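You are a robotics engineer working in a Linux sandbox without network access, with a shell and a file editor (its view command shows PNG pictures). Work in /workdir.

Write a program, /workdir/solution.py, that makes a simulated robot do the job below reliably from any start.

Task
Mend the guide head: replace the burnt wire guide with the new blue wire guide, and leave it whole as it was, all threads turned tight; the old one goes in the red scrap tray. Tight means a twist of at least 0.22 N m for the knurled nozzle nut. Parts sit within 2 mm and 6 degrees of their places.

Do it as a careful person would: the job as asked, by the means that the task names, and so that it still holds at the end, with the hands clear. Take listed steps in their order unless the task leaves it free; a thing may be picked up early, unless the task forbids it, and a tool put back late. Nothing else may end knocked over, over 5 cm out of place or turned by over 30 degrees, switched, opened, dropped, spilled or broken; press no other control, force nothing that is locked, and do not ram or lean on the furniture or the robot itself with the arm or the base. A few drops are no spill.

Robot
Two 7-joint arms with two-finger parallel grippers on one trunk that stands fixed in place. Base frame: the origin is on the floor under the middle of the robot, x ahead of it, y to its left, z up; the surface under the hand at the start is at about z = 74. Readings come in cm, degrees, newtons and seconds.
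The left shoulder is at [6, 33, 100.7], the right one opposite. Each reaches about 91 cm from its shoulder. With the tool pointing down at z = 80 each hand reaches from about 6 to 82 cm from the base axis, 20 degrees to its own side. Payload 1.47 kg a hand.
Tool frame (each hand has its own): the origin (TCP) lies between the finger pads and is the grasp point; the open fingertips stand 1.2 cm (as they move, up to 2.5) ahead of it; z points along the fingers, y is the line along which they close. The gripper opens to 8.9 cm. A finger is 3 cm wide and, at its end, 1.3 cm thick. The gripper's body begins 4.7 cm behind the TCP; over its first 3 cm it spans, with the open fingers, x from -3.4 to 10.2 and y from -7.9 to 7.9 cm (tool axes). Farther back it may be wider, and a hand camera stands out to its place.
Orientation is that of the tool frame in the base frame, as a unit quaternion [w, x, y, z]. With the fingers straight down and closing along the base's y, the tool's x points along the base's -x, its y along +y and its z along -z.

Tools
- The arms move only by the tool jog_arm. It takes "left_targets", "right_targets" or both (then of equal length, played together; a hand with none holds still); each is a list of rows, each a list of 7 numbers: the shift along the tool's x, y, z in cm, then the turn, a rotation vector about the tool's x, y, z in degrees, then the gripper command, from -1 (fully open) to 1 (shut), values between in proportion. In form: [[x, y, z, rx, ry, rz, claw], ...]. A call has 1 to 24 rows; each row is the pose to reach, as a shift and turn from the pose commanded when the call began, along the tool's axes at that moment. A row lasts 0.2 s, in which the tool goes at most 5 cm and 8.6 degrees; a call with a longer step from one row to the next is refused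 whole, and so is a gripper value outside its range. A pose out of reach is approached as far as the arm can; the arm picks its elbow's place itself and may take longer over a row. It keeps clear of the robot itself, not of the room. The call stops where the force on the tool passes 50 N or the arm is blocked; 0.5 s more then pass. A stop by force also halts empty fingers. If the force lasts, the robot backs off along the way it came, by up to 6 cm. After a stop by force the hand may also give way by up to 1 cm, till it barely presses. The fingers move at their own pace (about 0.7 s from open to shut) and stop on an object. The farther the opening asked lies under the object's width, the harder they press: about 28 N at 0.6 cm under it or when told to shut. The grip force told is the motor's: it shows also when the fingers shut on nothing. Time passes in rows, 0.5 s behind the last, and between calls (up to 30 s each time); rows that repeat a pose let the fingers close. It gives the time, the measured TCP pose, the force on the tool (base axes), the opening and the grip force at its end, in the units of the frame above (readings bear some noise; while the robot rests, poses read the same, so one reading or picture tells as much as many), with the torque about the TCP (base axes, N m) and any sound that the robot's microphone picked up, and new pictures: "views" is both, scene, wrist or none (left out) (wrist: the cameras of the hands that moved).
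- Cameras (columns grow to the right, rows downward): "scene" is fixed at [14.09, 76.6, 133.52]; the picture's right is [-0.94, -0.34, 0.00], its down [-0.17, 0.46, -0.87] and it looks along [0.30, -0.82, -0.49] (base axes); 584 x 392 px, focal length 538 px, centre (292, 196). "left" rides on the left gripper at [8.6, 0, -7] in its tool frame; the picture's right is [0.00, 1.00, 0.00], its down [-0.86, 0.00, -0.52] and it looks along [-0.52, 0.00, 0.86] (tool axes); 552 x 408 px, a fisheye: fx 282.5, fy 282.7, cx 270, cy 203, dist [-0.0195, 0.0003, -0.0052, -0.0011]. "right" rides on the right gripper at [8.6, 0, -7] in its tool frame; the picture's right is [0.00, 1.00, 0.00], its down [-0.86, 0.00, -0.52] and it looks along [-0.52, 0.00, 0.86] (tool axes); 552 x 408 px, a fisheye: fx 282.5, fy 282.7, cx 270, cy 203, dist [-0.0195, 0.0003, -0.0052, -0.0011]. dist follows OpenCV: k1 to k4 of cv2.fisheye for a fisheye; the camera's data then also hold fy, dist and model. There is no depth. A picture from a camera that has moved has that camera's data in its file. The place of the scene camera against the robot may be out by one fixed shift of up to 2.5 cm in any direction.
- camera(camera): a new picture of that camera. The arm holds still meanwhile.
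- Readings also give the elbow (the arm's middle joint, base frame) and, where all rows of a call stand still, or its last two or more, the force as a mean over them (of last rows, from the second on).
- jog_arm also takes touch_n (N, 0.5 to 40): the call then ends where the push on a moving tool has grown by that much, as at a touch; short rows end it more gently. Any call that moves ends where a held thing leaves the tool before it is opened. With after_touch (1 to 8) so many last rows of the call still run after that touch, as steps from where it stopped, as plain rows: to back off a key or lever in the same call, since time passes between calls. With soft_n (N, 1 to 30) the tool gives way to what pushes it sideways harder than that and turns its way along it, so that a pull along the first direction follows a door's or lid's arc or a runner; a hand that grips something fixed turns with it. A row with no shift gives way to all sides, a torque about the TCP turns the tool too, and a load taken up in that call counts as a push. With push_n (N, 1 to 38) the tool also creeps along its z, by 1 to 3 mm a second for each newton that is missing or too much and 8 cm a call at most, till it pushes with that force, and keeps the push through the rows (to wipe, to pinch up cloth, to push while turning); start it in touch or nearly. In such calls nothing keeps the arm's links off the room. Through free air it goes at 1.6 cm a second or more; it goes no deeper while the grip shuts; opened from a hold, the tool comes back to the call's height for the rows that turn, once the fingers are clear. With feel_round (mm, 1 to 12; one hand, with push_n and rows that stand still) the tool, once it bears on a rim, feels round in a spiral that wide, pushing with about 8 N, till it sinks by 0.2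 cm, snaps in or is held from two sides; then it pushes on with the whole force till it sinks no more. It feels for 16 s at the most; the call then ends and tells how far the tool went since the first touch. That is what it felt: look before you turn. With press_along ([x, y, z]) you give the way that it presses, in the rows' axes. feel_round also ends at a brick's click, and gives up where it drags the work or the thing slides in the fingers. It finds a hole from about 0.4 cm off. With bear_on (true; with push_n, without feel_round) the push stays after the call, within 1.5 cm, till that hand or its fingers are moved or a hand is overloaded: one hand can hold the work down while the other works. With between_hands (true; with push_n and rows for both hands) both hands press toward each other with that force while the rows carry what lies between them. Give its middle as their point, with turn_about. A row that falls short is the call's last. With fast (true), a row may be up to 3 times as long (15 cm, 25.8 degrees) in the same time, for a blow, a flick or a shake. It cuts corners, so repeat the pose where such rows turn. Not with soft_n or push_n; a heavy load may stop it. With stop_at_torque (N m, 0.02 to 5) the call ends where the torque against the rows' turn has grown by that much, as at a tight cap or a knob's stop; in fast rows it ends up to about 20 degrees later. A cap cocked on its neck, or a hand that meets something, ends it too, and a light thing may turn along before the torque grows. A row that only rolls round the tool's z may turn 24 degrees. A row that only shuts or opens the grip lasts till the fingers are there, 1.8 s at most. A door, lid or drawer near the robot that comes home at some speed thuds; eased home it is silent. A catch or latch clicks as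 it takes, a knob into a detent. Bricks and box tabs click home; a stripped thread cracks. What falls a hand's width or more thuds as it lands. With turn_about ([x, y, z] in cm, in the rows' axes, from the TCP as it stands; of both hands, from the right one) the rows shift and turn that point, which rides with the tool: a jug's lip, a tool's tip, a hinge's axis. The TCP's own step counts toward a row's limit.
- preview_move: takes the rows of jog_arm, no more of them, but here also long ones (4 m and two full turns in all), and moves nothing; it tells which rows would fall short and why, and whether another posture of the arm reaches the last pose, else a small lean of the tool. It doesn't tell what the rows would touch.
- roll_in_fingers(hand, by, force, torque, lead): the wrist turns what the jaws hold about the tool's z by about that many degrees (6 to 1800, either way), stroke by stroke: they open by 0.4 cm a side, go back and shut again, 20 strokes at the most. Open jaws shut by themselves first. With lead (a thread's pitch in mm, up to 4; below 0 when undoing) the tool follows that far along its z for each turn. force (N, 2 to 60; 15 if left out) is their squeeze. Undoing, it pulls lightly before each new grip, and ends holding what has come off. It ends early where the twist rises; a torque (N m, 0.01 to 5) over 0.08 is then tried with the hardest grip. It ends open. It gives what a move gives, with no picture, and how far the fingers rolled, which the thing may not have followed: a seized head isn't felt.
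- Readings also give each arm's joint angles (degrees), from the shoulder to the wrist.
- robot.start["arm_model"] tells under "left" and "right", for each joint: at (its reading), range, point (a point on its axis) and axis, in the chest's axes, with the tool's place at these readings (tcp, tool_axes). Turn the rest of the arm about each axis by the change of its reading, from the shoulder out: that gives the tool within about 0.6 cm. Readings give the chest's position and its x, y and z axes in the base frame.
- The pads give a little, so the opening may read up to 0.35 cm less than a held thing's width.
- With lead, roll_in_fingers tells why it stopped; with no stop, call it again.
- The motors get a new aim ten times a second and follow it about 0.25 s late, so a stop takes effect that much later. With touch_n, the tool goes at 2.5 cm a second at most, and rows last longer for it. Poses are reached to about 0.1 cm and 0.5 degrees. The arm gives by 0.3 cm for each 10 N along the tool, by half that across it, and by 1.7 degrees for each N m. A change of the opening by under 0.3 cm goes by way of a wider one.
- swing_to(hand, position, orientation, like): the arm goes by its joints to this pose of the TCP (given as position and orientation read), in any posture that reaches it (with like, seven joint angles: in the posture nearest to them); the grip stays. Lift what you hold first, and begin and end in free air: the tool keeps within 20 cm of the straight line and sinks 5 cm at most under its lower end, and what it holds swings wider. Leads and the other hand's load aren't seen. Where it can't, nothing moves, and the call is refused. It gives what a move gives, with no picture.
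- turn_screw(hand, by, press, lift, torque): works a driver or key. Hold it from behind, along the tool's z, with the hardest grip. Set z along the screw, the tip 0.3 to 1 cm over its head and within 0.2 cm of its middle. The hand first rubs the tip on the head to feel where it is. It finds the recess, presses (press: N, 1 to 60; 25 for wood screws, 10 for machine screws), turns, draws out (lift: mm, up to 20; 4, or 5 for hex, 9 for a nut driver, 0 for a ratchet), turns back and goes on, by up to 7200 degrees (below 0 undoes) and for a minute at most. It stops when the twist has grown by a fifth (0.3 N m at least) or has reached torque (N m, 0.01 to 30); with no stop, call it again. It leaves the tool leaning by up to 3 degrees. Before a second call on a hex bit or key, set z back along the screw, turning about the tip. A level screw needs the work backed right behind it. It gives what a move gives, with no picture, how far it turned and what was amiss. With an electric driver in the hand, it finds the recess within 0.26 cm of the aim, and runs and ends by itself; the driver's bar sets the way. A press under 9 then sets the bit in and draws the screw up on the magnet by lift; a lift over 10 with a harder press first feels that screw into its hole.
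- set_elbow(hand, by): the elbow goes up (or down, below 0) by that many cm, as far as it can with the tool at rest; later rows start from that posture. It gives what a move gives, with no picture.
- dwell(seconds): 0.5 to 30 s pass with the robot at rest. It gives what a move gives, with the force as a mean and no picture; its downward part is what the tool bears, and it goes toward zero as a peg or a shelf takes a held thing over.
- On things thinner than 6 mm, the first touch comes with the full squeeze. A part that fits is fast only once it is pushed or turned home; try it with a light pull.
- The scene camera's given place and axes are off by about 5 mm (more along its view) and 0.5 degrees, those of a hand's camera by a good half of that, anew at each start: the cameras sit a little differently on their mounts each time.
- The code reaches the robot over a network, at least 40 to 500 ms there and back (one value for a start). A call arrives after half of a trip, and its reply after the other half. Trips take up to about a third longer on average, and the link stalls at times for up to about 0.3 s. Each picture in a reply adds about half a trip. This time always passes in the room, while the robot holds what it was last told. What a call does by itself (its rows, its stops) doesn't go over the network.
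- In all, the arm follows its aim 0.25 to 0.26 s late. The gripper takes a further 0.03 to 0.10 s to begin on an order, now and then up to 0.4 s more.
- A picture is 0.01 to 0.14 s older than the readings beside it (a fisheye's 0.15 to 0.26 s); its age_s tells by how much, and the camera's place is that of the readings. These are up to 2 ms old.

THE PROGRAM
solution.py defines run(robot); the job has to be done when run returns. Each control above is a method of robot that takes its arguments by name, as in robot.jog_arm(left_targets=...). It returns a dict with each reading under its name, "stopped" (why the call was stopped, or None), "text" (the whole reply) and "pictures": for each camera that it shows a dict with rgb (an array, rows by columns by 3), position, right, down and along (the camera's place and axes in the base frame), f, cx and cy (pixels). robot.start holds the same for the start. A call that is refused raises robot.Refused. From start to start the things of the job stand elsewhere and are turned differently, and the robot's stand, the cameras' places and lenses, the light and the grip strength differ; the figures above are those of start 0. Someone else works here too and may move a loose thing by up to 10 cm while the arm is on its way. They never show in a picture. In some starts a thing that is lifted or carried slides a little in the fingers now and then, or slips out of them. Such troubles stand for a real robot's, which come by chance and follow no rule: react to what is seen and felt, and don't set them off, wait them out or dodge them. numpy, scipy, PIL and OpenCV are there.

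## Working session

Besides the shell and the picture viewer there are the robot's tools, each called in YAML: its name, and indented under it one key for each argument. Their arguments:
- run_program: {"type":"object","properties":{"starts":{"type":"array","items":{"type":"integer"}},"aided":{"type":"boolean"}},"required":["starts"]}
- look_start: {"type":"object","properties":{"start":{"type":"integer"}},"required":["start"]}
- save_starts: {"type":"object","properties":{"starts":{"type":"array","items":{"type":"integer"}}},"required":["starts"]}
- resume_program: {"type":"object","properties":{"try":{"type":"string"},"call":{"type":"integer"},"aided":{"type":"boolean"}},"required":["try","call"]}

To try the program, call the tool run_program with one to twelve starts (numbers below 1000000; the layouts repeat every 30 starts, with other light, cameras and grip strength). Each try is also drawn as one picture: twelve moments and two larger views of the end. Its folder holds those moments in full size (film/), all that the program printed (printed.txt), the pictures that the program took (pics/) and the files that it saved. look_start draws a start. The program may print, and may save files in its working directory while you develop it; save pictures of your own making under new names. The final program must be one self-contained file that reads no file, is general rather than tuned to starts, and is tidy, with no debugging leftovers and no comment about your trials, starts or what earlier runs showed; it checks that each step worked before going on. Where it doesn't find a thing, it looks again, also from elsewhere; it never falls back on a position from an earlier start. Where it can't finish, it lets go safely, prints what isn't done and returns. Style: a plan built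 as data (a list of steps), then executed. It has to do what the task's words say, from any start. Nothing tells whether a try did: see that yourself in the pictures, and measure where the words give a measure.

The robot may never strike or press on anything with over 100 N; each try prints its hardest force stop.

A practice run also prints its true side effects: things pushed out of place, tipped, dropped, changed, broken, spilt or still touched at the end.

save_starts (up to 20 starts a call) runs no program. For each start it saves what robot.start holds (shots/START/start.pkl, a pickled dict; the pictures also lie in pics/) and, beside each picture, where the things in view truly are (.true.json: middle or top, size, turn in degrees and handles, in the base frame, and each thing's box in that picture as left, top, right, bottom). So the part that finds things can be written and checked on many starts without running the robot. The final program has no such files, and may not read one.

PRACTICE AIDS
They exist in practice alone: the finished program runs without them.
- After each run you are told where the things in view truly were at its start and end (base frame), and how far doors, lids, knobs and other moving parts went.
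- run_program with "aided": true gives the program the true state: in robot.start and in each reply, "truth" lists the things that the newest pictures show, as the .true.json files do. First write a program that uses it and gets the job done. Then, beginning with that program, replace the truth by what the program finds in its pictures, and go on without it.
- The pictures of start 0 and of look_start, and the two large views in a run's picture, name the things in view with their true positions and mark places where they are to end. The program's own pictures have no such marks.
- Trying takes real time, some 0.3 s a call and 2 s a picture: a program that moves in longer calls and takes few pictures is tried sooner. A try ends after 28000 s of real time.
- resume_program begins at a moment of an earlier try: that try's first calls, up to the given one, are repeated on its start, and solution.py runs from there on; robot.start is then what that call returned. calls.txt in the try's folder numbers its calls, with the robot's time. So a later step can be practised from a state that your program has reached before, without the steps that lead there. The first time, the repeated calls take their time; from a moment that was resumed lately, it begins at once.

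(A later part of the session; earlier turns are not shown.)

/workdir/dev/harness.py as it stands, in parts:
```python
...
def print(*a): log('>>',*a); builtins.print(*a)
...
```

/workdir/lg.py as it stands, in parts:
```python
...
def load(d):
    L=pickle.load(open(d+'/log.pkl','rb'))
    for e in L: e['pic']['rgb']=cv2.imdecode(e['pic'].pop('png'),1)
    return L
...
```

```bash
cd /workdir && cat src/5_job.py; cat dev/harness.py; cat sm.py; cat src/build.sh
```

```text
TIGHT_TORQUE = 0.36
STROKE = 240
SEEN = 0.17


@dataclass
class Hold:
    """A part in the fingers: its pose in the tool frame and the opening that frees it."""
    part: Part
    local: Pose
    opening: float

    def pose(self, position, axes):
        return Pose(position + axes @ self.local.foot, axes @ self.local.axis)

    def points(self, stance):
        return surface_points(self.part, self.pose(stance.position, stance.axes))


class Job:
    """The steps of PLAN, and what is known about the scene while they run."""

    def __init__(self, robot):
        self.arms = [Arm(robot, "right"), Arm(robot, "left")]
        self.board_z = 75.0
        self.head = self.tray = self.ground = self.hold = None
        self.stack = [OLD_GUIDE, RING, NOZZLE, NUT]
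        self.loose = {}
        self.views = []

    # What is where

    def pose(self, part):
        """The part's pose; it is searched for if that is not known."""
        if part not in self.stack and part not in self.loose:
            self.locate(part)
        return self.head.seat(part) if part in self.stack else self.loose[part]

    def forget(self, part):
        self.loose.pop(part, None)
        if part in self.stack:
            self.stack.remove(part)

    def obstacles(self, without=None):
        poses = {**{part: self.head.seat(part) for part in self.stack}, **self.loose}
        poses.pop(without, None)
        return Obstacles(self.ground, self.head, self.tray, poses)

    def look_from(self, place, twist, height=24.0, pitch=0.0):
        """Takes a picture from high over `place`."""
        arm, z = self.arm, self.board_z + height
        if arm.position[2] < z - 1:
            self.rise(z)
        arm.set_opening(FULL_OPENING)
        arm.move(arm.within_reach(arm.over(np.r_[place[:2], z], twist, pitch)), tolerance=None)
        return arm.look()

    def look_round(self, place):
        twists = sorted((45, 130, 215, 300), reverse=bool(self.arm.twist(self.arm.stance) > 180))
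        return [self.look_from(place, twist) for twist in twists]

    def find_head(self, guess):
        """Looks for the head round `guess`, then all over the bench."""
        for place in [guess] + [np.array([x, y, self.board_z]) for x in (38, 58) for y in (0, -25, 25)]:
            quality, head = spot_head(self.look_from(place, 45), np.r_[place[:2], self.board_z], 22)
            if quality > 0.45:
                return head
        raise Trouble("the guide head is not in sight")

    def track_head(self, view):
        """Follows a small shift of the head."""
        head, _, agreeing = adjust_head(self.head, [view], self.arm.mount, HEAD_MARKS, False)
        if agreeing < 4:
            raise Trouble("the head is not where it was")
        if np.linalg.norm(head.foot - self.head.foot) > 0.07:
            self.head = head

    def survey(self):
        """Looks at everything afresh."""
        head = self.find_head(self.head.foot)
        views = self.look_round(head.foot)
        self.head, _, agreeing = adjust_head(head, views, self.arm.mount, HEAD_MARKS, False)
        if agreeing < 10:
            raise Trouble("the head cannot be made out")
        self.map_ground(views)

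    def map_ground(self, views):
        self.views = views
        self.tray = find_tray(views, self.head.foot)
        for part, pose in list(self.loose.items()):
            if max(score(part, pose, [view], blur=1)[0] for view in views) < SEEN:
                self.forget(part)
        self.ground = Ground(views, self.head, self.tray, self.loose)

    def lookouts(self):
        """Places to search from: over the head, then in rings round it."""
        yield self.head.foot
        for radius in (16, 30):
            for angle in (90, 270, 0, 180):
                yield self.head.point(radius * heading(angle) * (0.6, 1, 1))

    def locate(self, part):
        """Searches for a part by colour and shape, and makes sure of its pose from nearby."""
        if not self.views:
            self.survey()
        for number, lookout in enumerate(self.lookouts()):
            views, guesses = self.look_round(lookout) if number else self.views, []
            for place in likely_places(part, views, self.obstacles(), 8):
                guesses.append(free_fit(part, place, self.clearest(part, place, views), 40, 2))
                if guesses[-1][0] > 1.6 * SEEN:
                    break
            for quality, guess in sorted(guesses, key=lambda fit: -fit[0])[:2]:
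                near_views = quality > 0.6 * SEEN and self.examine(part, guess.at(part.height / 2))
                if near_views:
                    self.ground = Ground(self.views + near_views, self.head, self.tray, self.loose)
                    return
        raise Trouble(f"the {part.name} is not in sight")

    def examine(self, part, middle):
        """Records the part if near views show it at about `middle`, and then returns these views."""
        views = self.look_closely(middle)
        quality, pose = free_fit(part, middle, views, 20, 8)
        if quality < SEEN:
            return []
        self.record(part, pose)
        return views

    @staticmethod
    def clearest(part, place, views):
        """The three views that show most of the part's colour at `place`."""
        patch = level_grid(place, part.radius, 0.2)
        return sorted(views, key=lambda view: -view.sample(view.likeness(part.colour), patch).mean())[:3]

    def look_closely(self, place):
        """Pictures of `place` from a hand's breadth above it, from three sides."""
        arm, views = self.arm, []
        for twist in sorted((50, 170, 290), reverse=bool(arm.twist(arm.stance) > 180)):
            stance = arm.within_reach(arm.over(place + 9 * UP, twist))
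            self.travel(stance.shifted(max(1.5 - self.obstacles().hand_gap(stance, arm.opening, 1.5), 0) * UP),
                        tolerance=None)
            views.append(arm.look())
        return views

    def record(self, part, pose):
        """Notes a part's pose, set right if it sits in the head or stands on level ground."""
        level = self.ground.level[self.ground.cells(pose.foot)]
        if pose.tilt < 5 and np.linalg.norm(pose.foot - self.head.seat(part).foot) < 0.25:
            self.stack.append(part)
        elif pose.tilt < 10 and abs(pose.foot[2] - level) < 0.15 + 0.02 * part.height + 0.1:
            self.loose[part] = Pose(np.r_[pose.at(part.height / 2)[:2], level], UP)
        else:
            self.loose[part] = pose

    def sight(self, part, pose, view, reach):
        """The pose in which `view` shows a part that should be near `pose`."""
        quality, seen = slide_fit(part, pose, [view], LEVEL, reach)
        if quality < SEEN:
            self.forget(part)
            raise Trouble(f"the {part.name} is not where it was")
        return seen

    def check_seat(self, part, view):
        seat = self.head.seat(part)
        if np.linalg.norm(self.sight(part, seat, view, 0.8).foot - seat.foot) > 0.25:
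            self.forget(part)
            raise Trouble(f"the {part.name} does not sit in its place")

    # Moving, taking and putting

    def rise(self, z):
        """Goes straight up, gently at first."""
        arm = self.arm
        start = arm.stance
        if z - start.position[2] > 0.5 and arm.feel_to(start.at_height(min(z, start.position[2] + 2.5)), 0.3, 7):
            raise Trouble("something holds the hand down")
        arm.move(arm.within_reach(start.at_height(z)) if z > self.board_z + 20 else start.at_height(z),
                 tolerance=None)

    def travel(self, goal, tolerance=0.3):
        """Goes up as far as the way needs, across, and gently down to `goal`."""
        arm, obstacles = self.arm, self.obstacles()
        start, goal = arm.stance, arm.unwound(goal)
        if np.linalg.norm((goal.position - start.position)[:2]) > 0.5 or np.abs(goal.axes - start.axes).max() > 0.1:
            z = max(start.position[2], goal.position[2])
            for share in np.linspace(0, 1, 40):
                stance = start.toward(goal, share).at_height(z)
                lowest = hand_points(arm.opening)[0] @ stance.axes.T + stance.position
                if self.hold:
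                    lowest = np.vstack([lowest, self.hold.points(stance)])
                z -= min(0, obstacles.hand_gap(stance, arm.opening, 1.0) - 1.0, obstacles.gap(lowest, 1.0) - 1.3,
                         lowest[:, 2].min() - self.board_z - 3.8)
            self.rise(z)
            arm.move(goal.at_height(z), tolerance=None)
        if arm.feel_to(goal, 0.5):
            raise Trouble("the hand touched something on its way down")
        if tolerance:
            arm.move(goal, tolerance)

    def take(self, part, grasp):
        """Grips a part, looking again from just above it and once more before the fingers shut."""
        arm, pose = self.arm, self.pose(part)
        self.views = []
        arm.set_opening(grasp.opening)
        self.travel(grasp.stance.shifted(5 * UP))
        view = arm.look()
        if part in self.stack:
            self.track_head(view)
        seen = self.sight(part, pose, view, 1.5)
        if np.linalg.norm(seen.foot - pose.foot) > 0.7:
            self.forget(part)
            raise Trouble(f"the {part.name} has moved")
        stance = grasp.stance.shifted(seen.foot - pose.foot)
        arm.move(stance.shifted(5 * UP), tolerance=0.1)
        if arm.feel_to(stance, 0.25):
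            if arm.position[2] - stance.position[2] > 0.3:
                self.forget(part)
                raise Trouble(f"the fingers touched something beside the {part.name}")
            stance = stance.at_height(arm.position[2] + 0.12)
        pose, seen = seen, self.sight(part, seen, arm.look(), 0.6)
        arm.move(stance.shifted(seen.foot - pose.foot), tolerance=0.05)
        try:
            arm.grip(min(grasp.width, part.width), grasp.width)
        except Trouble:
            self.forget(part)
            raise
        self.forget(part)
        foot, axis = (seen.foot - arm.position) @ arm.axes, seen.axis @ arm.axes
        self.hold = Hold(part, Pose(foot * (1, 0, 1), unit(axis * (1, 0, 1))), grasp.opening)

    def best_grasp(self, part):
        pose = self.pose(part)
        options = grasps(part, pose, self.arm, self.obstacles(without=part))
        if not options:
            self.forget(part)
            raise Trouble(f"the fingers cannot get at the {part.name}")
        return options[0]

    def held_pose(self, view):
        """The pose of the held part, allowing for a slide down the fingers."""
        arm, hold = self.arm, self.hold
        expected = hold.pose(arm.position, arm.axes)
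        _, pose = slide_fit(hold.part, Pose(expected.foot - 0.3 * UP, expected.axis), [view], [UP], 0.5)
        hold.local.foot = (pose.foot - arm.position) @ arm.axes
        return pose

    def put_stances(self, place, pitches, obstacles):
        """Stances that rest the held part on `place`, the best first."""
        arm, hold, found = self.arm, self.hold, []
        for pitch in pitches:
            for yaw in arm.yaw_for(place, 50) + np.arange(0, 360, 15):
                stance = Stance(np.zeros(3), yaw, pitch)
                middle = hold.pose(stance.position, stance.axes).at(hold.part.height / 2)
                lowest = min(hold.points(stance)[:, 2].min(), (hand_points(hold.opening)[0] @ stance.axes[2]).min() - 0.1)
                stance = stance.shifted(place - (middle[0], middle[1], lowest))
                if arm.reaches(stance) and arm.stretch(stance.shifted(8 * UP)) < 71.5:
                    room = obstacles.room(stance, hold.opening)
                    turn = abs(arm.twist(stance) - arm.twist(arm.stance))
                    found += [(turn / 200 + abs(pitch) / 20 - 2 * room, stance)] if room >= 0.5 else []
        return [stance for _, stance in sorted(found, key=lambda entry: entry[0])]

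    def put(self, stance, play):
        """Lowers the held part till it bears, within `play` of `stance`, and lets go."""
        arm, hold = self.arm, self.hold
        self.travel(stance.shifted((play + 0.3) * UP))
        if not arm.feel_to(stance.shifted(-play * UP), 0.12, 3):
            raise Trouble(f"the {hold.part.name} found nothing to stand on")
        self.release()
        self.rise(arm.position[2] + 4)
        return hold.pose(stance.position, stance.axes)

    def release(self):
        self.arm.set_opening(self.hold.opening)
        self.hold, self.views = None, []

    def park(self, pitch, upright=True):
        """Sets the held part down on a free place; lying, it is laid so that it can be stood up."""
        arm, hold, obstacles = self.arm, self.hold, self.obstacles()
        for place in islice(obstacles.free_places(arm, self.head), 25):
            for stance in self.put_stances(place, [pitch], obstacles):
                pose = hold.pose(stance.position, stance.axes)
                following = upright or grasps(hold.part, pose, arm, obstacles)
                if upright or following and following[0].leaves_upright and following[0].cost < 6:
                    self.put(stance, 1.0)
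                    if upright and pitch == 0 and pose.tilt < 3:
                        self.loose[hold.part] = Pose(np.r_[pose.foot[:2], place[2]], UP)
                    else:
                        self.examine(hold.part, pose.at(hold.part.height / 2))
                    return
        raise Trouble(f"there is no free place for the {hold.part.name}")

    def take_upright(self, part):
        """Grips a part from straight above; one that lies or stands badly is first stood on a free place."""
        for _ in range(5):
            grasp, pose = self.best_grasp(part), self.pose(part)
            level = self.ground.level[self.ground.cells(pose.foot)]
            ready = pose.tilt == 0 and grasp.stance.pitch == 0 and (part in self.stack or pose.foot[2] == level)
            self.take(part, grasp)
            if ready:
                return
            self.park(grasp.put_pitch, grasp.leaves_upright)
        raise Trouble(f"the {part.name} cannot be stood up")

    def stroke_ends(self):
        """The yaws between which the wrist turns the nut, the lower one first."""
        return sorted(self.arm.yaw_for(self.head.foot, twist) for twist in (50, 50 + STROKE))

    def regrip_nut(self, yaw, z):
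        """Lets go of the nut, turns the hand to `yaw` and grips it again."""
        arm = self.arm
        if abs(arm.stance.yaw - yaw) < 10:
            return
        arm.set_opening(NUT.width + 1.2)
        arm.roll(arm.stance.yaw - yaw, 20)
        arm.move(Stance(np.r_[self.head.foot[:2], z], yaw), tolerance=0.04)
        arm.grip(NUT.width, NUT.width)

    def nut_grip_z(self):
        return self.head.seat(NUT).foot[2] + NUT.grip_height + fingertip_reach(NUT.width)

    def take_nut(self):
        """Grips the nut where it sits on the head."""
        if NUT not in self.stack:
            self.stack.append(NUT)
        stance = self.arm.over(np.r_[self.head.foot[:2], self.nut_grip_z()])
        self.take(NUT, Grasp(stance, NUT.width + 1.6, NUT.width, 0, True, 0))

    def torque(self):
        """The twist that the hand puts on the nut, as the mean of several readings."""
        readings = []
        for _ in range(4):
            self.arm.jog(np.zeros((2, 6)))
            readings.append(self.arm.read("torque")[2])
        return abs(np.mean(readings))

    # The steps

    def prepare(self):
        """Picks the arm, finds the head, measures the camera's mount on it and finds the rest."""
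        centre = np.array([45.0, 0.0, self.board_z])
        board = np.vstack([centre] + [board_points(arm.first_view, centre) for arm in self.arms])

        def covered(arm):
            distances = np.linalg.norm((board - arm.shoulder)[:, :2], axis=1)
            return np.mean((distances > 32) & (distances < 70))

        for arm, other in sorted((self.arms, self.arms[::-1]), key=lambda pair: -covered(pair[0])):
            other.rest()
            self.arm = arm
            head = self.find_head(board.mean(axis=0))
            if arm.reaches(arm.over(head.foot + 15 * UP)):
                break
        else:
            raise Trouble("the head is out of reach")
        views = self.look_round(head.foot)
        near_views = [self.look_from(head.foot, twist, 18.5, pitch) for twist, pitch in ((190, -20), (110, 0), (45, 20))]
        self.head, arm.mount, agreeing = adjust_head(head, views + near_views, arm.mount, HEAD_MARKS + [ORIFICE], True)
        if agreeing < 25:
            raise Trouble("the head cannot be made out")
        self.board_z = self.head.foot[2]
        arm.board_colour = views[0].balance()
        for view in views:
            view.board_colour = arm.board_colour
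        self.map_ground(views)
        self.pose(NEW_GUIDE)

    def unscrew(self, nut):
        """Turns the nut until a light pull lifts it; it stays in the fingers."""
        arm = self.arm
        self.take_nut()
        for stroke in range(10):
            self.regrip_nut(self.stroke_ends()[0], self.nut_grip_z() + 0.1 * min(stroke, 4))
            if arm.roll(-STROKE, 15, THREAD_PITCH):
                raise Trouble("the nut does not turn")
            if stroke >= 4 and not arm.feel_to(arm.stance.shifted(0.7 * UP), 0.1):
                self.hold.local.foot[:2] = 0
                return
        raise Trouble("the nut does not come off")

    def set_aside(self, part):
        """Takes a part off the head and stands it on the board."""
        if self.hold:
            return self.park(0)
        if np.linalg.norm((self.pose(part).foot - self.head.foot)[:2]) < 12:
            grasp = self.best_grasp(part)
            self.take(part, grasp)
            self.park(grasp.put_pitch, grasp.leaves_upright)

    def scrap(self, part):
        """Lays the part on the floor of the red tray."""
        arm = self.arm
        self.take(part, self.best_grasp(part))
        for _ in range(3):
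            if not self.tray:
                raise Trouble("the red tray is not in sight")
            stances = self.put_stances(self.tray[0] + 0.2 * UP, range(-45, 31, 5), self.obstacles())
            if not stances:
                raise Trouble("the red tray is out of reach")
            self.travel(stances[0].shifted(9 * UP))
            before, self.tray = self.tray, find_tray([arm.look()], self.head.foot)
            if self.tray and np.linalg.norm(self.tray[0] - before[0]) < 1.2:
                break
        else:
            raise Trouble("the red tray does not stay in place")
        pose = self.put(stances[0], 1.5)
        inside = level_grid(pose.at(part.height / 2), 2.5, 0.2)
        view = arm.look()
        if view.sample(view.likeness("red"), inside).mean() < 0.2:
            raise Trouble(f"the {part.name} is not in the tray")

    def fit(self, part):
        """Puts a part into the head, down to its seat."""
        arm = self.arm
        self.pose(part)
        if part in self.stack:
            return
        self.take_upright(part)
        hold = self.hold
        yaw = self.stroke_ends()[1] if part is NUT else arm.yaw_for(self.head.foot, 50)

        def over_seat(height):
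            axes = Stance(self.head.foot, yaw).axes
            return Stance(self.head.seat(part).foot + height * UP - axes @ hold.local.foot, yaw)

        top = max([HEAD_BLOCKS[-1][2]] + [below.seat_height + below.height for below in self.stack])
        self.travel(arm.within_reach(over_seat(top - part.seat_height + 2.5).shifted(3.5 * heading(yaw))))
        view = arm.look()
        self.track_head(view)
        for below in self.stack[-1:]:
            try:
                self.check_seat(below, view)
            except Trouble as trouble:
                raise Trouble(str(trouble), ("fit", below))
        self.held_pose(view)
        self.travel(over_seat(top - part.seat_height + 0.8), tolerance=0.05)
        self.held_pose(arm.look())
        if not arm.feel_to(over_seat(part.entry_depth + 0.25), 0.15):
            arm.move(over_seat(part.entry_depth + 0.25), tolerance=0.025)
            arm.feel_to(over_seat(-0.4), 0.1)
        depth = self.head.seat(part).foot[2] + (0.65 if part is NUT else 0.2)
        if self.held_pose(arm.look()).foot[2] > depth:
            arm.jog(np.zeros((2, 6)), push_n=8, feel_round=3)
            if self.held_pose(arm.look()).foot[2] > depth:
                raise Trouble(f"the {part.name} does not go in")
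        if part is not NUT:
            self.release()
            self.stack.append(part)
            self.rise(arm.position[2] + 4)
            self.check_seat(part, arm.look())

    def tighten(self, nut):
        """Runs the nut down, brings it to torque in small steps and checks how it sits."""
        arm = self.arm
        if not self.hold:
            self.take_nut()
        for stroke in range(12):
            self.regrip_nut(self.stroke_ends()[1], self.nut_grip_z() + 0.1 * max(4 - stroke, 0))
            if not arm.roll(STROKE, 15, THREAD_PITCH, stop_at_torque=0.12):
                continue
            for _ in range(12):
                torque = self.torque()
                if torque >= TIGHT_TORQUE:
                    break
                arm.roll(np.clip((TIGHT_TORQUE - torque) / 0.05, 1.5, 3), 1)
            if torque >= TIGHT_TORQUE:
                break
        else:
            raise Trouble("the nut does not get tight")
        self.release()
        self.stack.append(nut)
        self.rise(arm.position[2] + 6)
        view = arm.look()
        self.track_head(view)
        self.check_seat(nut, view)
        print(f"The nut is tight at {torque:.2f} N m.")

    # After trouble, and at the end

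    def recover(self):
        """Sets down what the hand still holds, and has the scene looked at afresh."""
        arm = self.arm
        if self.hold and not arm.held_width:
            self.hold = None
        if self.hold:
            try:
                self.park(arm.stance.pitch)
            except Trouble:
                if self.hold and arm.held_width:
                    arm.feel_to(arm.stance.at_height(self.board_z), 0.3, 3)
                    self.release()
                self.hold = None
        self.rise(arm.position[2] + 3)
        if self.ground:
            self.survey()

    def withdraw(self):
        self.rise(max(self.arm.position[2], self.board_z + 26))
        self.arm.set_opening(FULL_OPENING)


def describe(step):
    return " ".join([step[0].replace("_", " ")] + [part.name for part in step[1:]])


def run(robot):
    job = Job(robot)
    index, troubles, unsettled = 0, 0, False
    while index < len(PLAN) and troubles < 10:
        action, *parts = PLAN[index]
        try:
            if unsettled:
                job.recover()
                unsettled = False
            getattr(job, action)(*parts)
            index += 1
        except (Trouble, robot.Refused) as trouble:
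            print(f"{describe(PLAN[index])}: {trouble}")
            troubles, unsettled = troubles + 1, True
            if getattr(trouble, "redo", None):
                index = PLAN.index(trouble.redo)
    for last_step in [job.recover] * bool(job.hold) + [job.withdraw]:
        try:
            last_step()
        except (Trouble, robot.Refused) as trouble:
            print(f"withdraw: {trouble}")
    if index < len(PLAN):
        print("Not done:", "; ".join(describe(step) for step in PLAN[index:]))
    else:
        print("Done: the new guide is in the head and the burnt one in the tray.")


# ---- development harness ----
import pickle, traceback, time, builtins
_OUT=open('out.txt','w')
def log(*a):
    _OUT.write(' '.join(np.array2string(x,precision=2,suppress_small=True) if isinstance(x,np.ndarray) else (f'{x:.2f}' if isinstance(x,(float,np.floating)) else str(x)) for x in a)+'\n'); _OUT.flush()
def print(*a): log('>>',*a); builtins.print(*a)
_KEYS={'knurled':NUT,'jet':NOZZLE,'retaining':RING,'burnt':OLD_GUIDE,'blue':NEW_GUIDE}
class _Proxy:
    def __init__(s,r): s.r=r; s.start=r.start; s.Refused=r.Refused; s.calls=[]; s.truth={}; s.hook=None; s.note(r.start)
    def note(s,rep):
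        for t in rep.get('truth') or []:
            if 'centre' in t and not any(x in t['name'] for x in('case','board','leaf')): s.truth[t['name'].split()[0]]=t
    def __getattr__(s,n):
        def f(**k):
            if s.hook and n=='jog_arm': s.hook(k)
            rep=getattr(s.r,n)(**k); s.note(rep); c=dict(rep)
            c['pictures']={m:{**{a:b for a,b in P.items() if a!='rgb'},'png':cv2.imencode('.png',P['rgb'])[1]} for m,P in (rep.get('pictures') or {}).items()}
            s.calls.append((n,k,c))
            if rep.get('stopped') and 'limit' in rep['stopped']: log('   FORCE STOP',len(s.calls),rep['stopped'])
            if 'out of reach' in rep.get('text',''): log('   short',len(s.calls),[l for l in rep['text'].split('\n') if 'out of reach' in l][0][-90:])
            return rep
        return f
def _truth(part):
    t=_P.truth.get([k for k in _KEYS if _KEYS[k] is part][0]); return (np.array(t['centre']),t['tilt']) if t else (np.zeros(3),None)
def _wrap(cls,name,before=None,after=None):
    g=getattr(cls,name) if cls else globals()[name]
    def f(*a,**k):
        if before: before(*a,**k)
        t=time.time(); r=g(*a,**k)
        if after: after(r,time.time()-t,*a,**k)
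        return r
    setattr(cls,name,f) if cls else globals().__setitem__(name,f)
for _n in {s[0] for s in PLAN}|{'recover','survey','locate'}:
    _wrap(Job,_n,lambda j,*p,_n=_n: log(f'[{len(_P.calls)}] t',j.arm.reading['time_s'],_n,*[x.name for x in p]))
def _cmp(part,pose):
    c,t=_truth(part); m=pose.at(part.height/2); return ('at',m,'tilt',round(pose.tilt))+(('err',m-c,'true tilt',t) if t is not None else ())
_wrap(None,'slide_fit',after=lambda r,dt,part,pose,views,d,reach: log(f'    [{len(_P.calls)}] slide',part.name.split()[-1],len(d),reach,'q',r[0],'moved',r[1].foot-pose.foot,*_cmp(part,r[1])[4:]))
_wrap(None,'free_fit',after=lambda r,dt,part,mid,views,sp,keep: log(f'    [{len(_P.calls)}] free',sp,'q',r[0],*_cmp(part,r[1]),'dt',dt))
_wrap(None,'adjust_head',after=lambda r,dt,head,views,mount,marks,cal: log(f'    [{len(_P.calls)}] head',r[0].foot,float(r[0].yaw),'moved',r[0].foot-head.foot,'n',r[2],*((r[1]-mount,) if cal else ())))
_wrap(None,'spot_head',after=lambda r,dt,*a: log('    spot',r[0],r[1].foot,r[1].yaw))
_wrap(None,'find_tray',after=lambda r,dt,*a: log('    tray',*(r or [None]),_P.truth.get('red',{}).get('centre')))
_wrap(Job,'take',lambda j,part,g: log(f'  [{len(_P.calls)}] take',j.arm.side,g.stance.position,'twist',j.arm.twist(g.stance),'pitch',g.stance.pitch,'put',float(g.put_pitch),g.leaves_upright,'open',g.opening,'cost',float(g.cost)),lambda r,dt,j,*a: log('    hold',j.hold.local.foot,'w',j.arm.held_width))
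_wrap(Job,'put',lambda j,st,play: log(f'  [{len(_P.calls)}] put',st.position,'twist',j.arm.twist(st),'pitch',float(st.pitch)))
_wrap(Job,'held_pose',after=lambda r,dt,j,v: log('      held vs seat',r.foot-j.head.seat(j.hold.part).foot,'F',j.arm.read('contact_force')))
_wrap(Job,'torque',after=lambda r,dt,j: log('      torque',r,[c[2][j.arm.side+'_torque'][2] for c in _P.calls[-4:]],'yaw',j.arm.stance.yaw))
_wrap(Arm,'jog',lambda a,rows,views='none',**k: 'feel_round' in k and log('      FEEL ROUND'))
_run=run
def setup(): pass
def run(robot):
    global _P
    _P=_Proxy(robot); setup()
    try: _run(_P)
    except Exception:
        log(traceback.format_exc()); builtins.print('EXC',traceback.format_exc()[-400:])
    finally:
        pickle.dump((robot.start,_P.calls),open('calls.pkl','wb'))
import sys,re,glob
run=sys.argv[1]
for d in sorted(glob.glob(f'runs/{run}_start*')):
    T=open(d+'/out.txt').read().split('\n'); print('==',d, 'left' if any('take left' in l for l in T) else 'right')
    for l in T:
        q=re.search(r'slide \w+ 2 .* q ([\d.]+)',l)
        if l.startswith('>>') or 'FEEL' in l or 'FORCE' in l or 'short' in l or 'Error' in l or 'free 20' in l or (q and float(q[1])<0.26) or ('take' in l and ('pitch 0' not in l or 'True' not in l)) or ('put [' in l and 'pitch 0.00' not in l) or 'DROP' in l: print(l[:170])
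    print('   torque',[l.split()[1] for l in T if 'torque' in l and '>>' not in l])
#!/bin/bash
cd /workdir; cat src/[0-9]_*.py > mend.py
if [ -n "$1" ]; then cat mend.py "$@" > solution.py; fi
```

```bash
cd /workdir && ls runs | tail -12; cat runs/017_start3/out.txt | cut -c1-190 | head -120
```

```text
015_start11
015_start13
015_start14
015_start15
015_start16
015_start7
015_start8
016_start1
017_start18
017_start20
017_start3
017_start7
[0] t 0.00 prepare
    spot 0.62 [67.26 -6.35 75.  ] 44
    spot 0.54 [67.36 -6.55 75.  ] 44
    [20] head [67.16 -6.36 75.05] 44.95 moved [-0.2   0.18  0.05] n 53 [-0.27 -0.22 -0.06 -0.03 -0.33 -0.22]
    tray [81.71  2.09 75.05] 122.47 [81.7, 2.0, 76.2]
[20] t 44.90 locate blue wire guide
    [20] free 40 q 0.31 at [68.55  3.09 76.5 ] tilt 3 err [-0.05 -0.01  0.1 ] true tilt 0 dt 3.58
    [32] free 20 q 0.45 at [68.58  3.11 76.54] tilt 1 err [-0.02  0.01  0.14] true tilt 0 dt 7.14
[32] t 76.20 unscrew nozzle nut
  [32] take right [67.16 -6.36 84.75] twist 50.00 pitch 0.00 put 0.00 True open 6.10 cost 0.00
    [40] head [67.19 -6.36 75.05] 44.91 moved [0.03 0.   0.  ] n 5
    [40] slide nut 2 1.50 q 0.33 moved [0.03 0.01 0.  ] err [-0.01  0.05 -0.02] true tilt 0
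    [45] slide nut 2 0.60 q 0.22 moved [0.   0.01 0.  ] err [-0.01  0.07 -0.02] true tilt 0
    hold [0.02 0.   2.79] w 4.59
[97] t 190.80 set_aside nozzle nut
  [97] put [57.66  2.64 77.84] twist 50.00 pitch 0.00
[107] t 211.30 set_aside jet nozzle
  [107] take right [67.16 -6.36 86.96] twist 50.00 pitch 0 put 0.00 True open 4.00 cost -3.00
    [114] head [67.15 -6.36 75.05] 44.87 moved [-0.01  0.    0.  ] n 6
    [114] slide nozzle 2 1.50 q 0.46 moved [0.   0.03 0.  ] err [ 0.06 -0.03  0.05] true tilt 0
    [117] slide nozzle 2 0.60 q 0.51 moved [ 0.05 -0.03  0.  ] err [ 0.1  -0.06  0.05] true tilt 0
    hold [-0.01  0.    3.06] w 2.41
  [122] put [48.91  2.64 78.11] twist 140.00 pitch 0.00
[131] t 257.00 set_aside retaining ring
  [131] take right [67.16 -6.36 85.53] twist 50.00 pitch 0 put 0.00 True open 4.80 cost -2.00
    [138] head [67.15 -6.36 75.05] 44.93 moved [-0.01 -0.    0.  ] n 6
    [138] slide ring 2 1.50 q 0.45 moved [-0.03  0.04  0.  ] err [-0.07  0.08  0.1 ] true tilt 0
    [141] slide ring 2 0.60 q 0.41 moved [ 0.02 -0.03  0.  ] err [-0.06  0.05  0.1 ] true tilt 0
    hold [-0.03  0.    2.7 ] w 3.34
  [148] put [54.42 -3.58 77.76] twist 140.02 pitch 0.00
>> set aside retaining ring: the part slipped out
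[152] t 296.70 recover
>> set aside retaining ring: something holds the hand down
[153] t 297.50 recover
[155] t 300.90 survey
    spot 0.76 [67.06 -6.36 75.05] 44
    [168] head [67.15 -6.36 75.05] 44.96 moved [0.09 0.   0.  ] n 31
    tray [81.68  2.14 75.05] 122.62 [81.7, 2.0, 76.2]
[168] t 323.90 set_aside retaining ring
[168] t 323.90 locate retaining ring
    [168] free 40 q 0.65 at [54.63 -3.73 75.57] tilt 1 err [-0.07  0.07  0.07] true tilt 0 dt 2.38
    [181] free 20 q 0.63 at [54.65 -3.74 75.57] tilt 1 err [-0.05  0.06  0.07] true tilt 0 dt 7.14
[181] t 356.30 scrap burnt wire guide
  [181] take right [67.15 -6.36 85.85] twist 50.00 pitch 0 put 0.00 True open 2.90 cost -3.00
    [188] head [67.16 -6.36 75.05] 44.86 moved [0.   0.01 0.  ] n 7
    [188] slide guide 2 1.50 q 0.42 moved [-0.02  0.    0.  ] err [-0.06  0.04  0.1 ] true tilt 0
    [191] slide guide 2 0.60 q 0.35 moved [-0.02  0.    0.  ] err [-0.08  0.04  0.1 ] true tilt 0
    hold [-0.02 -0.    4.46] w 1.27
   short 198 s far as the arm can: row 5 (row 5: the arm is stretched; short by 0.9 cm and 6.0 degrees)
   short 199 s far as the arm can: row 2 (row 2: the arm is stretched; short by 0.7 cm and 4.0 degrees)
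   short 200 s far as the arm can: row 1 (row 1: the arm is stretched; short by 0.4 cm and 2.0 degrees)
   short 201 s far as the arm can: row 2 (row 2: the arm is stretched; short by 0.6 cm and 4.0 degrees)
   short 202 s far as the arm can: row 3 (row 3: the arm is stretched; short by 0.7 cm and 4.0 degrees)
    tray [81.76  2.   75.05] 122.83 [81.7, 2.0, 76.2]
  [204] put [80.46  1.29 79.46] twist 169.82 pitch -30.00
[211] t 413.60 fit blue wire guide
  [211] take right [68.52  2.93 79.44] twist 139.90 pitch -5 put -5.00 True open 2.90 cost -1.53
    [217] slide guide 2 1.50 q 0.44 moved [-0.02  0.    0.  ] err [-0.03  0.01  0.1 ] true tilt 0
    [220] slide guide 2 0.60 q 0.32 moved [ 0.02 -0.02  0.  ] err [-0.02 -0.01  0.1 ] true tilt 0
    hold [-0.18 -0.    4.4 ] w 1.29
  [223] put [52.87  8.68 79.45] twist 139.88 pitch -5.00
    [245] free 20 q 0.37 at [52.92  8.81 76.53] tilt 1 err [0.02 0.01 0.13] true tilt 0 dt 7.05
  [245] take right [52.92  8.81 79.45] twist 50.00 pitch 0 put 0.00 True open 2.90 cost -3.00
    [251] slide guide 2 1.50 q 0.43 moved [0.02 0.02 0.  ] err [0.03 0.02 0.1 ] true tilt 0
    [254] slide guide 2 0.60 q 0.42 moved [ 0.03 -0.02  0.  ] err [0.06 0.01 0.1 ] true tilt 0
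    hold [0.09 0.   4.44] w 1.29
    [265] head [67.15 -6.36 75.05] 44.93 moved [ 0. -0.  0.] n 7
    [265] slide guide 1 0.50 q 0.19 moved [0.   0.   0.33] err [-0.03  0.01  0.06] true tilt 1
      held vs seat [ 2.22 -2.02  3.96] F [ 1.2  0.2 -0.4]
    [273] slide guide 1 0.50 q 0.20 moved [0.   0.   0.28] err [0.03 0.03 0.1 ] true tilt 1
      held vs seat [-0.03 -0.01  2.2 ] F [1.4 0.7 0.2]
    [281] slide guide 1 0.50 q 0.18 moved [0.   0.   0.31] err [ 0.06 -0.02  0.03] true tilt 0
      held vs seat [0.   0.03 0.03] F [ 0.9 -2.5 -0.5]
    [285] slide guide 2 0.80 q 0.30 moved [-0.05  0.03  0.  ] err [ 0.01 -0.03  0.1 ] true tilt 0
[285] t 543.70 fit retaining ring
  [285] take right [54.65 -3.74 77.73] twist 140.00 pitch 0 put 0.00 True open 4.00 cost -1.38
    [291] slide ring 2 1.50 q 0.58 moved [0.02 0.02 0.  ] err [-0.04 -0.03  0.1 ] true tilt 0
    [296] slide ring 2 0.60 q 0.47 moved [ 0.   -0.04  0.  ] err [-0.04 -0.07  0.1 ] true tilt 0
    hold [-0.04 -0.    2.73] w 3.23
    [309] head [67.17 -6.36 75.05] 44.96 moved [0.01 0.   0.  ] n 7
    [309] slide guide 2 0.80 q 0.27 moved [0.   0.03 0.  ] err [ 0.05 -0.03  0.1 ] true tilt 0
    [309] slide ring 1 0.50 q 0.45 moved [0.   0.   0.33] err [0.04 0.03 0.03] true tilt 1
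      held vs seat [ 2.19 -2.01  4.03] F [-0.4  0.1 -0.1]
    [314] slide ring 1 0.50 q 0.45 moved [0.  0.  0.3] err [ 0.04 -0.05  0.09] true tilt 0
      held vs seat [-0.01  0.01  2.29] F [ 0.1  0.1 -1.1]
    [322] slide ring 1 0.50 q 0.35 moved [0.   0.   0.25] err [-0.01 -0.07  0.07] true tilt 0
      held vs seat [ 0.03 -0.01 -0.04] F [ 0.1 -1.2  1. ]
    [326] slide ring 2 0.80 q 0.43 moved [0.   0.04 0.  ] err [-0.05 -0.02  0.1 ] true tilt 0
[326] t 607.60 fit jet nozzle
  [326] take right [48.91  2.64 78.06] twist 140.00 pitch 0 put 0.00 True open 4.00 cost -2.77
    [331] slide nozzle 2 1.50 q 0.57 moved [-0.06 -0.02  0.  ] err [-0.05  0.02  0.05] true tilt 0
    [334] slide nozzle 2 0.60 q 0.28 moved [0. 0. 0.] err [-0.05  0.02  0.05] true tilt 0
    hold [-0.02  0.    3.  ] w 2.44
    [345] head [67.16 -6.33 75.05] 44.99 moved [0.01 0.03 0.  ] n 7
    [345] slide ring 2 0.80 q 0.38 moved [0.   0.07 0.  ] err [-0.05  0.01  0.1 ] true tilt 0
    [345] slide nozzle 1 0.50 q 0.24 moved [0.   0.   0.37] err [ 0.01 -0.01  0.04] true tilt 1
      held vs seat [ 2.27 -1.95  2.99] F [ 0.2  0.  -0.6]
    [354] slide nozzle 1 0.50 q 0.26 moved [0.  0.  0.3] err [0.02 0.03 0.05] true tilt 1
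      held vs seat [ 0.07 -0.01  1.1 ] F [0.2 0.4 0.4]
    [362] slide nozzle 1 0.50 q 0.26 moved [0.   0.   0.28] err [-0.03  0.02  0.09] true tilt 1
      held vs seat [ 0.02 -0.03  0.04] F [ 0.3  0.1 -0.1]
    [366] slide nozzle 2 0.80 q 0.44 moved [ 0.02 -0.01  0.  ] err [-0.03  0.02  0.05] true tilt 0
[366] t 666.60 fit nozzle nut
  [366] take right [57.66  2.64 77.75] twist 50.00 pitch 0 put 0.00 True open 6.10 cost -3.00
    [372] slide nut 2 1.50 q 0.38 moved [-0.02  0.04  0.  ] err [ 0.04 -0.02 -0.02] true tilt 0
    [376] slide nut 2 0.60 q 0.30 moved [ 0.07 -0.03  0.  ] err [ 0.11 -0.05 -0.02] true tilt 0
    hold [-0.01  0.    2.71] w 4.55
>> fit nozzle nut: the part slipped out
[384] t 701.10 recover
>> fit nozzle nut: something holds the hand down
[385] t 701.80 recover
[387] t 705.30 survey
    spot 0.68 [67.25 -6.46 75.05] 44
    [400] head [67.14 -6.36 75.05] 45.03 moved [-0.11  0.1   0.  ] n 29
    tray [81.67  2.15 75.05] 122.62 [81.7, 2.0, 76.2]
[400] t 726.80 fit nozzle nut
[400] t 726.80 locate nozzle nut
    [400] free 40 q 0.49 at [57.53  2.42 76.29] tilt 2 err [-0.07  0.02 -0.01] true tilt 0 dt 4.90
    [413] free 20 q 0.43 at [57.59  2.39 76.34] tilt 1 err [-0.01 -0.01  0.04] true tilt 0 dt 9.72
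  [413] take right [57.59  2.39 77.75] twist 50.00 pitch 0 put 0.00 True open 6.10 cost -3.00
```

```bash
cd /workdir && python3 - <<'E'
import pickle,numpy as np
st,calls=pickle.load(open('runs/017_start3/calls.pkl','rb'))
for i in list(range(148,156))+list(range(381,387)):
    n,k,c=calls[i]
    kk={a:(b if 'targets' not in a else (len(b),np.round(b[-1],2).tolist())) for a,b in k.items()}
    print(i,n,kk,'|',c['stopped'],c['right_position'],c['right_contact_force'],c['right_width'],c.get('sound'))
print(calls[150][2]['text'][:900])
print(calls[151][2]['text'][:900])
print(calls[152][2]['text'][:900])
E
```

```text
148 jog_arm {'right_targets': (9, [-0.01, 0.0, -2.5, 0.05, -0.0, -0.0, 1.0]), 'views': 'none', 'touch_n': 7} | None [67.12, -6.4, 88.03] [0.6, -0.2, -0.3] 3.34 None
149 jog_arm {'right_targets': (2, [0.04, -0.02, -0.32, 0.05, -0.0, -0.0, 1.0]), 'views': 'none'} | None [67.11, -6.39, 88.36] [-0.8, 0.0, -1.1] 3.34 None
150 jog_arm {'right_targets': (12, [12.6, -3.17, -0.04, 0.13, 0.25, 82.14, 1.0]), 'views': 'none'} | None [54.29, -3.56, 88.49] [0.1, 0.1, 1.1] 0.0 None
151 dwell {'seconds': 2} | None [54.31, -3.56, 88.46] [-0.1, -0.6, 0.1] 0.0 None
152 jog_arm {'right_targets': (9, [0.01, -0.01, -2.5, -0.12, 0.0, -0.0, 1.0]), 'views': 'none', 'touch_n': 7} | stopped in row 1 (right hand): the held thing left the tool; the commanded pose is now the measured one [54.31, -3.56, 88.46] [0.6, 0.5, -0.6] 0.0 None
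153 jog_arm {'right_targets': (9, [0.01, -0.01, -2.5, -0.12, 0.0, -0.0, 1.0]), 'views': 'none', 'touch_n': 7} | None [54.33, -3.61, 90.97] [0.1, 0.7, 0.5] 0.0 None
154 jog_arm {'right_targets': (2, [0.04, -0.04, -0.49, -0.12, -0.0, -0.09, 1.0]), 'views': 'none'} | None [54.24, -3.56, 91.45] [-0.7, 0.0, 0.0] 0.0 None
155 jog_arm {'right_targets': (9, [0.01, -0.01, -2.5, -0.12, 0.0, -0.0, 1.0]), 'views': 'none', 'touch_n': 7} | None [54.23, -3.56, 93.96] [0.4, -0.8, 0.1] 0.0 None
381 jog_arm {'right_targets': (9, [-0.01, 0.02, -2.5, 0.39, -0.0, -0.0, 1.0]), 'views': 'none', 'touch_n': 7} | None [57.74, 2.74, 80.29] [0.6, -0.5, -2.1] 4.55 None
382 jog_arm {'right_targets': (5, [0.02, -0.09, -11.67, 0.11, -0.31, -0.0, 1.0]), 'views': 'none'} | None [57.66, 2.56, 91.99] [0.3, 0.3, -1.1] 3.47 None
383 dwell {'seconds': 2} | None [57.61, 2.55, 91.95] [0.7, 0.4, 1.4] 0.02 None
384 jog_arm {'right_targets': (9, [-0.02, -0.0, -2.5, -0.05, -0.0, 0.0, 1.0]), 'views': 'none', 'touch_n': 7} | stopped in row 1 (right hand): the held thing left the tool; the commanded pose is now the measured one [57.62, 2.55, 91.97] [-0.6, -0.4, -1.3] 0.02 None
385 jog_arm {'right_targets': (9, [-0.02, -0.0, -2.5, -0.05, -0.0, 0.0, 1.0]), 'views': 'none', 'touch_n': 7} | None [57.56, 2.52, 94.46] [-0.3, 0.1, -0.3] 0.02 None
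386 jog_arm {'right_targets': (2, [-0.05, 0.04, -0.51, -0.05, -0.0, 0.0, 1.0]), 'views': 'none'} | None [57.59, 2.52, 94.98] [0.4, 0.4, -0.3] 0.02 None
time_s: 294.1
left_position: [27.75, 44.99, 109.96]
left_orientation: [0.0, -0.636, 0.772, -0.004]
left_contact_force: [0.5, 0.7, 0.2]
left_torque: [-0.01, 0.0, -0.01]
left_width: 8.89
left_finger_force: 0.0
left_joint angles: [18.8, -52.7, -26.0, 130.4, -20.3, 98.6, -101.9]
left_elbow: [-12.5, 41.58, 122.1]
right_position: [54.29, -3.56, 88.49]
right_orientation: [-0.002, 0.811, 0.585, 0.001]
right_contact_force: [0.1, 0.1, 1.1]
right_torque: [-0.04, -0.03, 0.03]
right_width: 0.0
right_finger_force: 19.5
right_joint angles: [59.5, 26.2, -32.9, 100.7, 16.8, 57.9, -51.3]
right_elbow: [16.76, -19.76, 124.93]
right joints allow a turn about the tool's z of: [250.0, -130.0]
chest position: [0.02, -0.0, 100.7]
chest axes: [[1.0, 0.0, 0.0], [0.0, 1.0, 0.0], [0.0, 0.0, 1.0]]
time_s: 296.7
left_position: [27.75, 45.0, 109.96]
left_orientation: [0.0, -0.636, 0.772, -0.004]
left_contact_force: [-0.2, 0.2, 0.7]
left_mean force: [-0.19, 0.02, 0.08]
left_torque: [0.02, 0.03, 0.01]
left_width: 8.89
left_finger_force: 0.0
left_joint angles: [18.8, -52.7, -26.0, 130.4, -20.3, 98.6, -101.9]
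left_elbow: [-12.5, 41.58, 122.1]
right_position: [54.31, -3.56, 88.46]
right_orientation: [-0.002, 0.811, 0.586, 0.001]
right_contact_force: [-0.1, -0.6, 0.1]
right_mean force: [-0.08, 0.16, 0.03]
right_torque: [-0.01, 0.0, 0.03]
right_width: 0.0
right_finger_force: 18.4
right_joint angles: [59.4, 26.3, -32.9, 100.6, 16.8, 57.9, -51.4]
right_elbow: [17.09, -19.81, 125.05]
chest position: [0.02, -0.0, 100.7]
chest axes: [[1.0, 0.0, 0.0], [0.0, 1.0, 0.0], [0.0, 0.0, 1.0]]
time_s: 297.5
left_position: [27.75, 45.0, 109.96]
left_orientation: [0.0, -0.635, 0.772, -0.004]
left_contact_force: [0.2, 0.3, 0.0]
left_torque: [-0.03, 0.0, 0.0]
left_width: 8.89
left_finger_force: 0.0
left_joint angles: [18.8, -52.7, -26.0, 130.4, -20.3, 98.6, -101.9]
left_elbow: [-12.5, 41.58, 122.1]
right_position: [54.31, -3.56, 88.46]
right_orientation: [-0.002, 0.811, 0.586, 0.001]
right_contact_force: [0.6, 0.5, -0.6]
right_torque: [-0.01, -0.02, 0.04]
right_width: 0.0
right_finger_force: 19.4
right_joint angles: [59.4, 26.3, -32.9, 100.6, 16.8, 57.9, -51.4]
right_elbow: [17.09, -19.81, 125.05]
right joints allow a turn about the tool's z of: [250.0, -130.0]
chest position: [0.02, -0.0, 100.7]
chest axes: [[1.0, 0.0, 0.0], [0.0, 1.0, 0.0], [0.0, 0.0, 1.0]]
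stopped in row 1 (right hand): the held thing left the tool; the commanded pose is now the measured one
```

```bash
cd /workdir && python3 - <<'E'
import pickle,numpy as np
st,calls=pickle.load(open('runs/017_start3/calls.pkl','rb'))
m=st['arm_model']['right']
print(type(m), m if not isinstance(m,dict) else m.keys())
import pprint; pprint.pprint(m,width=160)
for i in range(196,206):
    n,k,c=calls[i]
    print(i,c['right_position'],c['right_orientation'],c['right_joint angles'],c['right_elbow'],[l for l in c['text'].split('\n') if 'reach' in l])
E
```

```text
<class 'dict'> dict_keys(['at', 'range', 'point', 'axis', 'slides', 'tcp', 'tool_axes'])
{'at': [59.1, -21.98, -20.2, 107.15, -7.46, 93.56, -140.19],
 'axis': [[0.0, 0.0, 1.0],
          [-0.8581, 0.5136, 0.0],
          [-0.1922, -0.3211, 0.9273],
          [-0.6408, 0.7567, 0.1292],
          [0.7669, 0.6388, 0.0621],
          [-0.64, 0.7683, -0.0003],
          [0.0003, -0.0002, -1.0]],
 'point': [[6.0, -33.0, 0.0],
           [6.0, -33.0, 0.0],
           [0.37, -42.41, 27.17],
           [4.27, -39.42, 29.01],
           [30.81, -18.62, 38.81],
           [30.81, -18.62, 38.81],
           [36.65, -13.75, 29.11]],
 'range': [[-175.0, 175.0], [-116.0, 118.0], [-175.0, 175.0], [-3.0, 181.0], [-175.0, 175.0], [-95.0, 178.0], [-175.0, 175.0]],
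 'slides': [False, False, False, False, False, False, False],
 'tcp': [36.66, -13.76, 14.13],
 'tool_axes': [[-1.0, 0.0002, -0.0003], [0.0002, 1.0, -0.0002], [0.0003, -0.0002, -1.0]]}
196 [67.06, -6.38, 88.64] [-0.003, 0.227, 0.974, 0.002] [34.8, 45.9, -18.9, 65.4, 14.6, 71.0, -137.3] [26.84, -20.41, 117.43] []
197 [70.49, -4.4, 88.51] [-0.062, 0.48, 0.875, 0.032] [24.6, 68.4, -16.1, 24.2, 22.6, 90.5, -104.5] [32.99, -22.19, 106.79] ['right hand out of reach, approached as far as the arm can: row 5 (row 5: the arm is stretched; short by 0.9 cm and 6.0 degrees)']
198 [70.74, -4.31, 88.48] [-0.066, 0.508, 0.858, 0.038] [24.2, 68.7, -15.7, 23.9, 23.2, 90.0, -100.9] [33.09, -22.41, 107.02] ['right hand out of reach, approached as far as the arm can: row 2 (row 2: the arm is stretched; short by 0.7 cm and 4.0 degrees)']
199 [70.9, -4.27, 88.45] [-0.069, 0.522, 0.849, 0.042] [23.2, 71.0, -15.2, 19.6, 23.5, 91.4, -98.6] [33.5, -22.67, 105.57] ['right hand out of reach, approached as far as the arm can: row 1 (row 1: the arm is stretched; short by 0.4 cm and 2.0 degrees)']
200 [71.18, -4.06, 88.46] [-0.074, 0.547, 0.832, 0.051] [23.0, 70.5, -14.8, 20.7, 24.2, 90.2, -95.6] [33.32, -22.93, 105.93] ['right hand out of reach, approached as far as the arm can: row 2 (row 2: the arm is stretched; short by 0.6 cm and 4.0 degrees)']
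201 [71.87, -3.66, 88.5] [-0.081, 0.597, 0.795, 0.067] [20.9, 67.3, -3.4, 26.7, 15.2, 84.9, -87.9] [33.37, -22.94, 107.23] ['right hand out of reach, approached as far as the arm can: row 3 (row 3: the arm is stretched; short by 0.7 cm and 4.0 degrees)']
202 [80.47, 1.34, 88.49] [-0.078, 0.922, 0.289, 0.245] [22.1, 62.4, 3.5, 46.0, 4.3, 42.5, -14.3] [32.14, -22.02, 109.67] []
203 [80.47, 1.33, 88.47] [-0.078, 0.922, 0.289, 0.245] [22.1, 62.4, 3.5, 46.0, 4.3, 42.6, -14.4] [32.14, -22.02, 109.67] []
204 [80.51, 1.33, 81.17] [-0.074, 0.921, 0.291, 0.249] [22.1, 67.6, 3.7, 48.7, 4.1, 34.2, -15.2] [32.9, -21.68, 107.04] []
205 [80.41, 1.26, 81.24] [-0.079, 0.921, 0.29, 0.248] [21.8, 67.1, 4.1, 49.6, 4.5, 33.9, -15.5] [32.9, -21.92, 107.12] []
```

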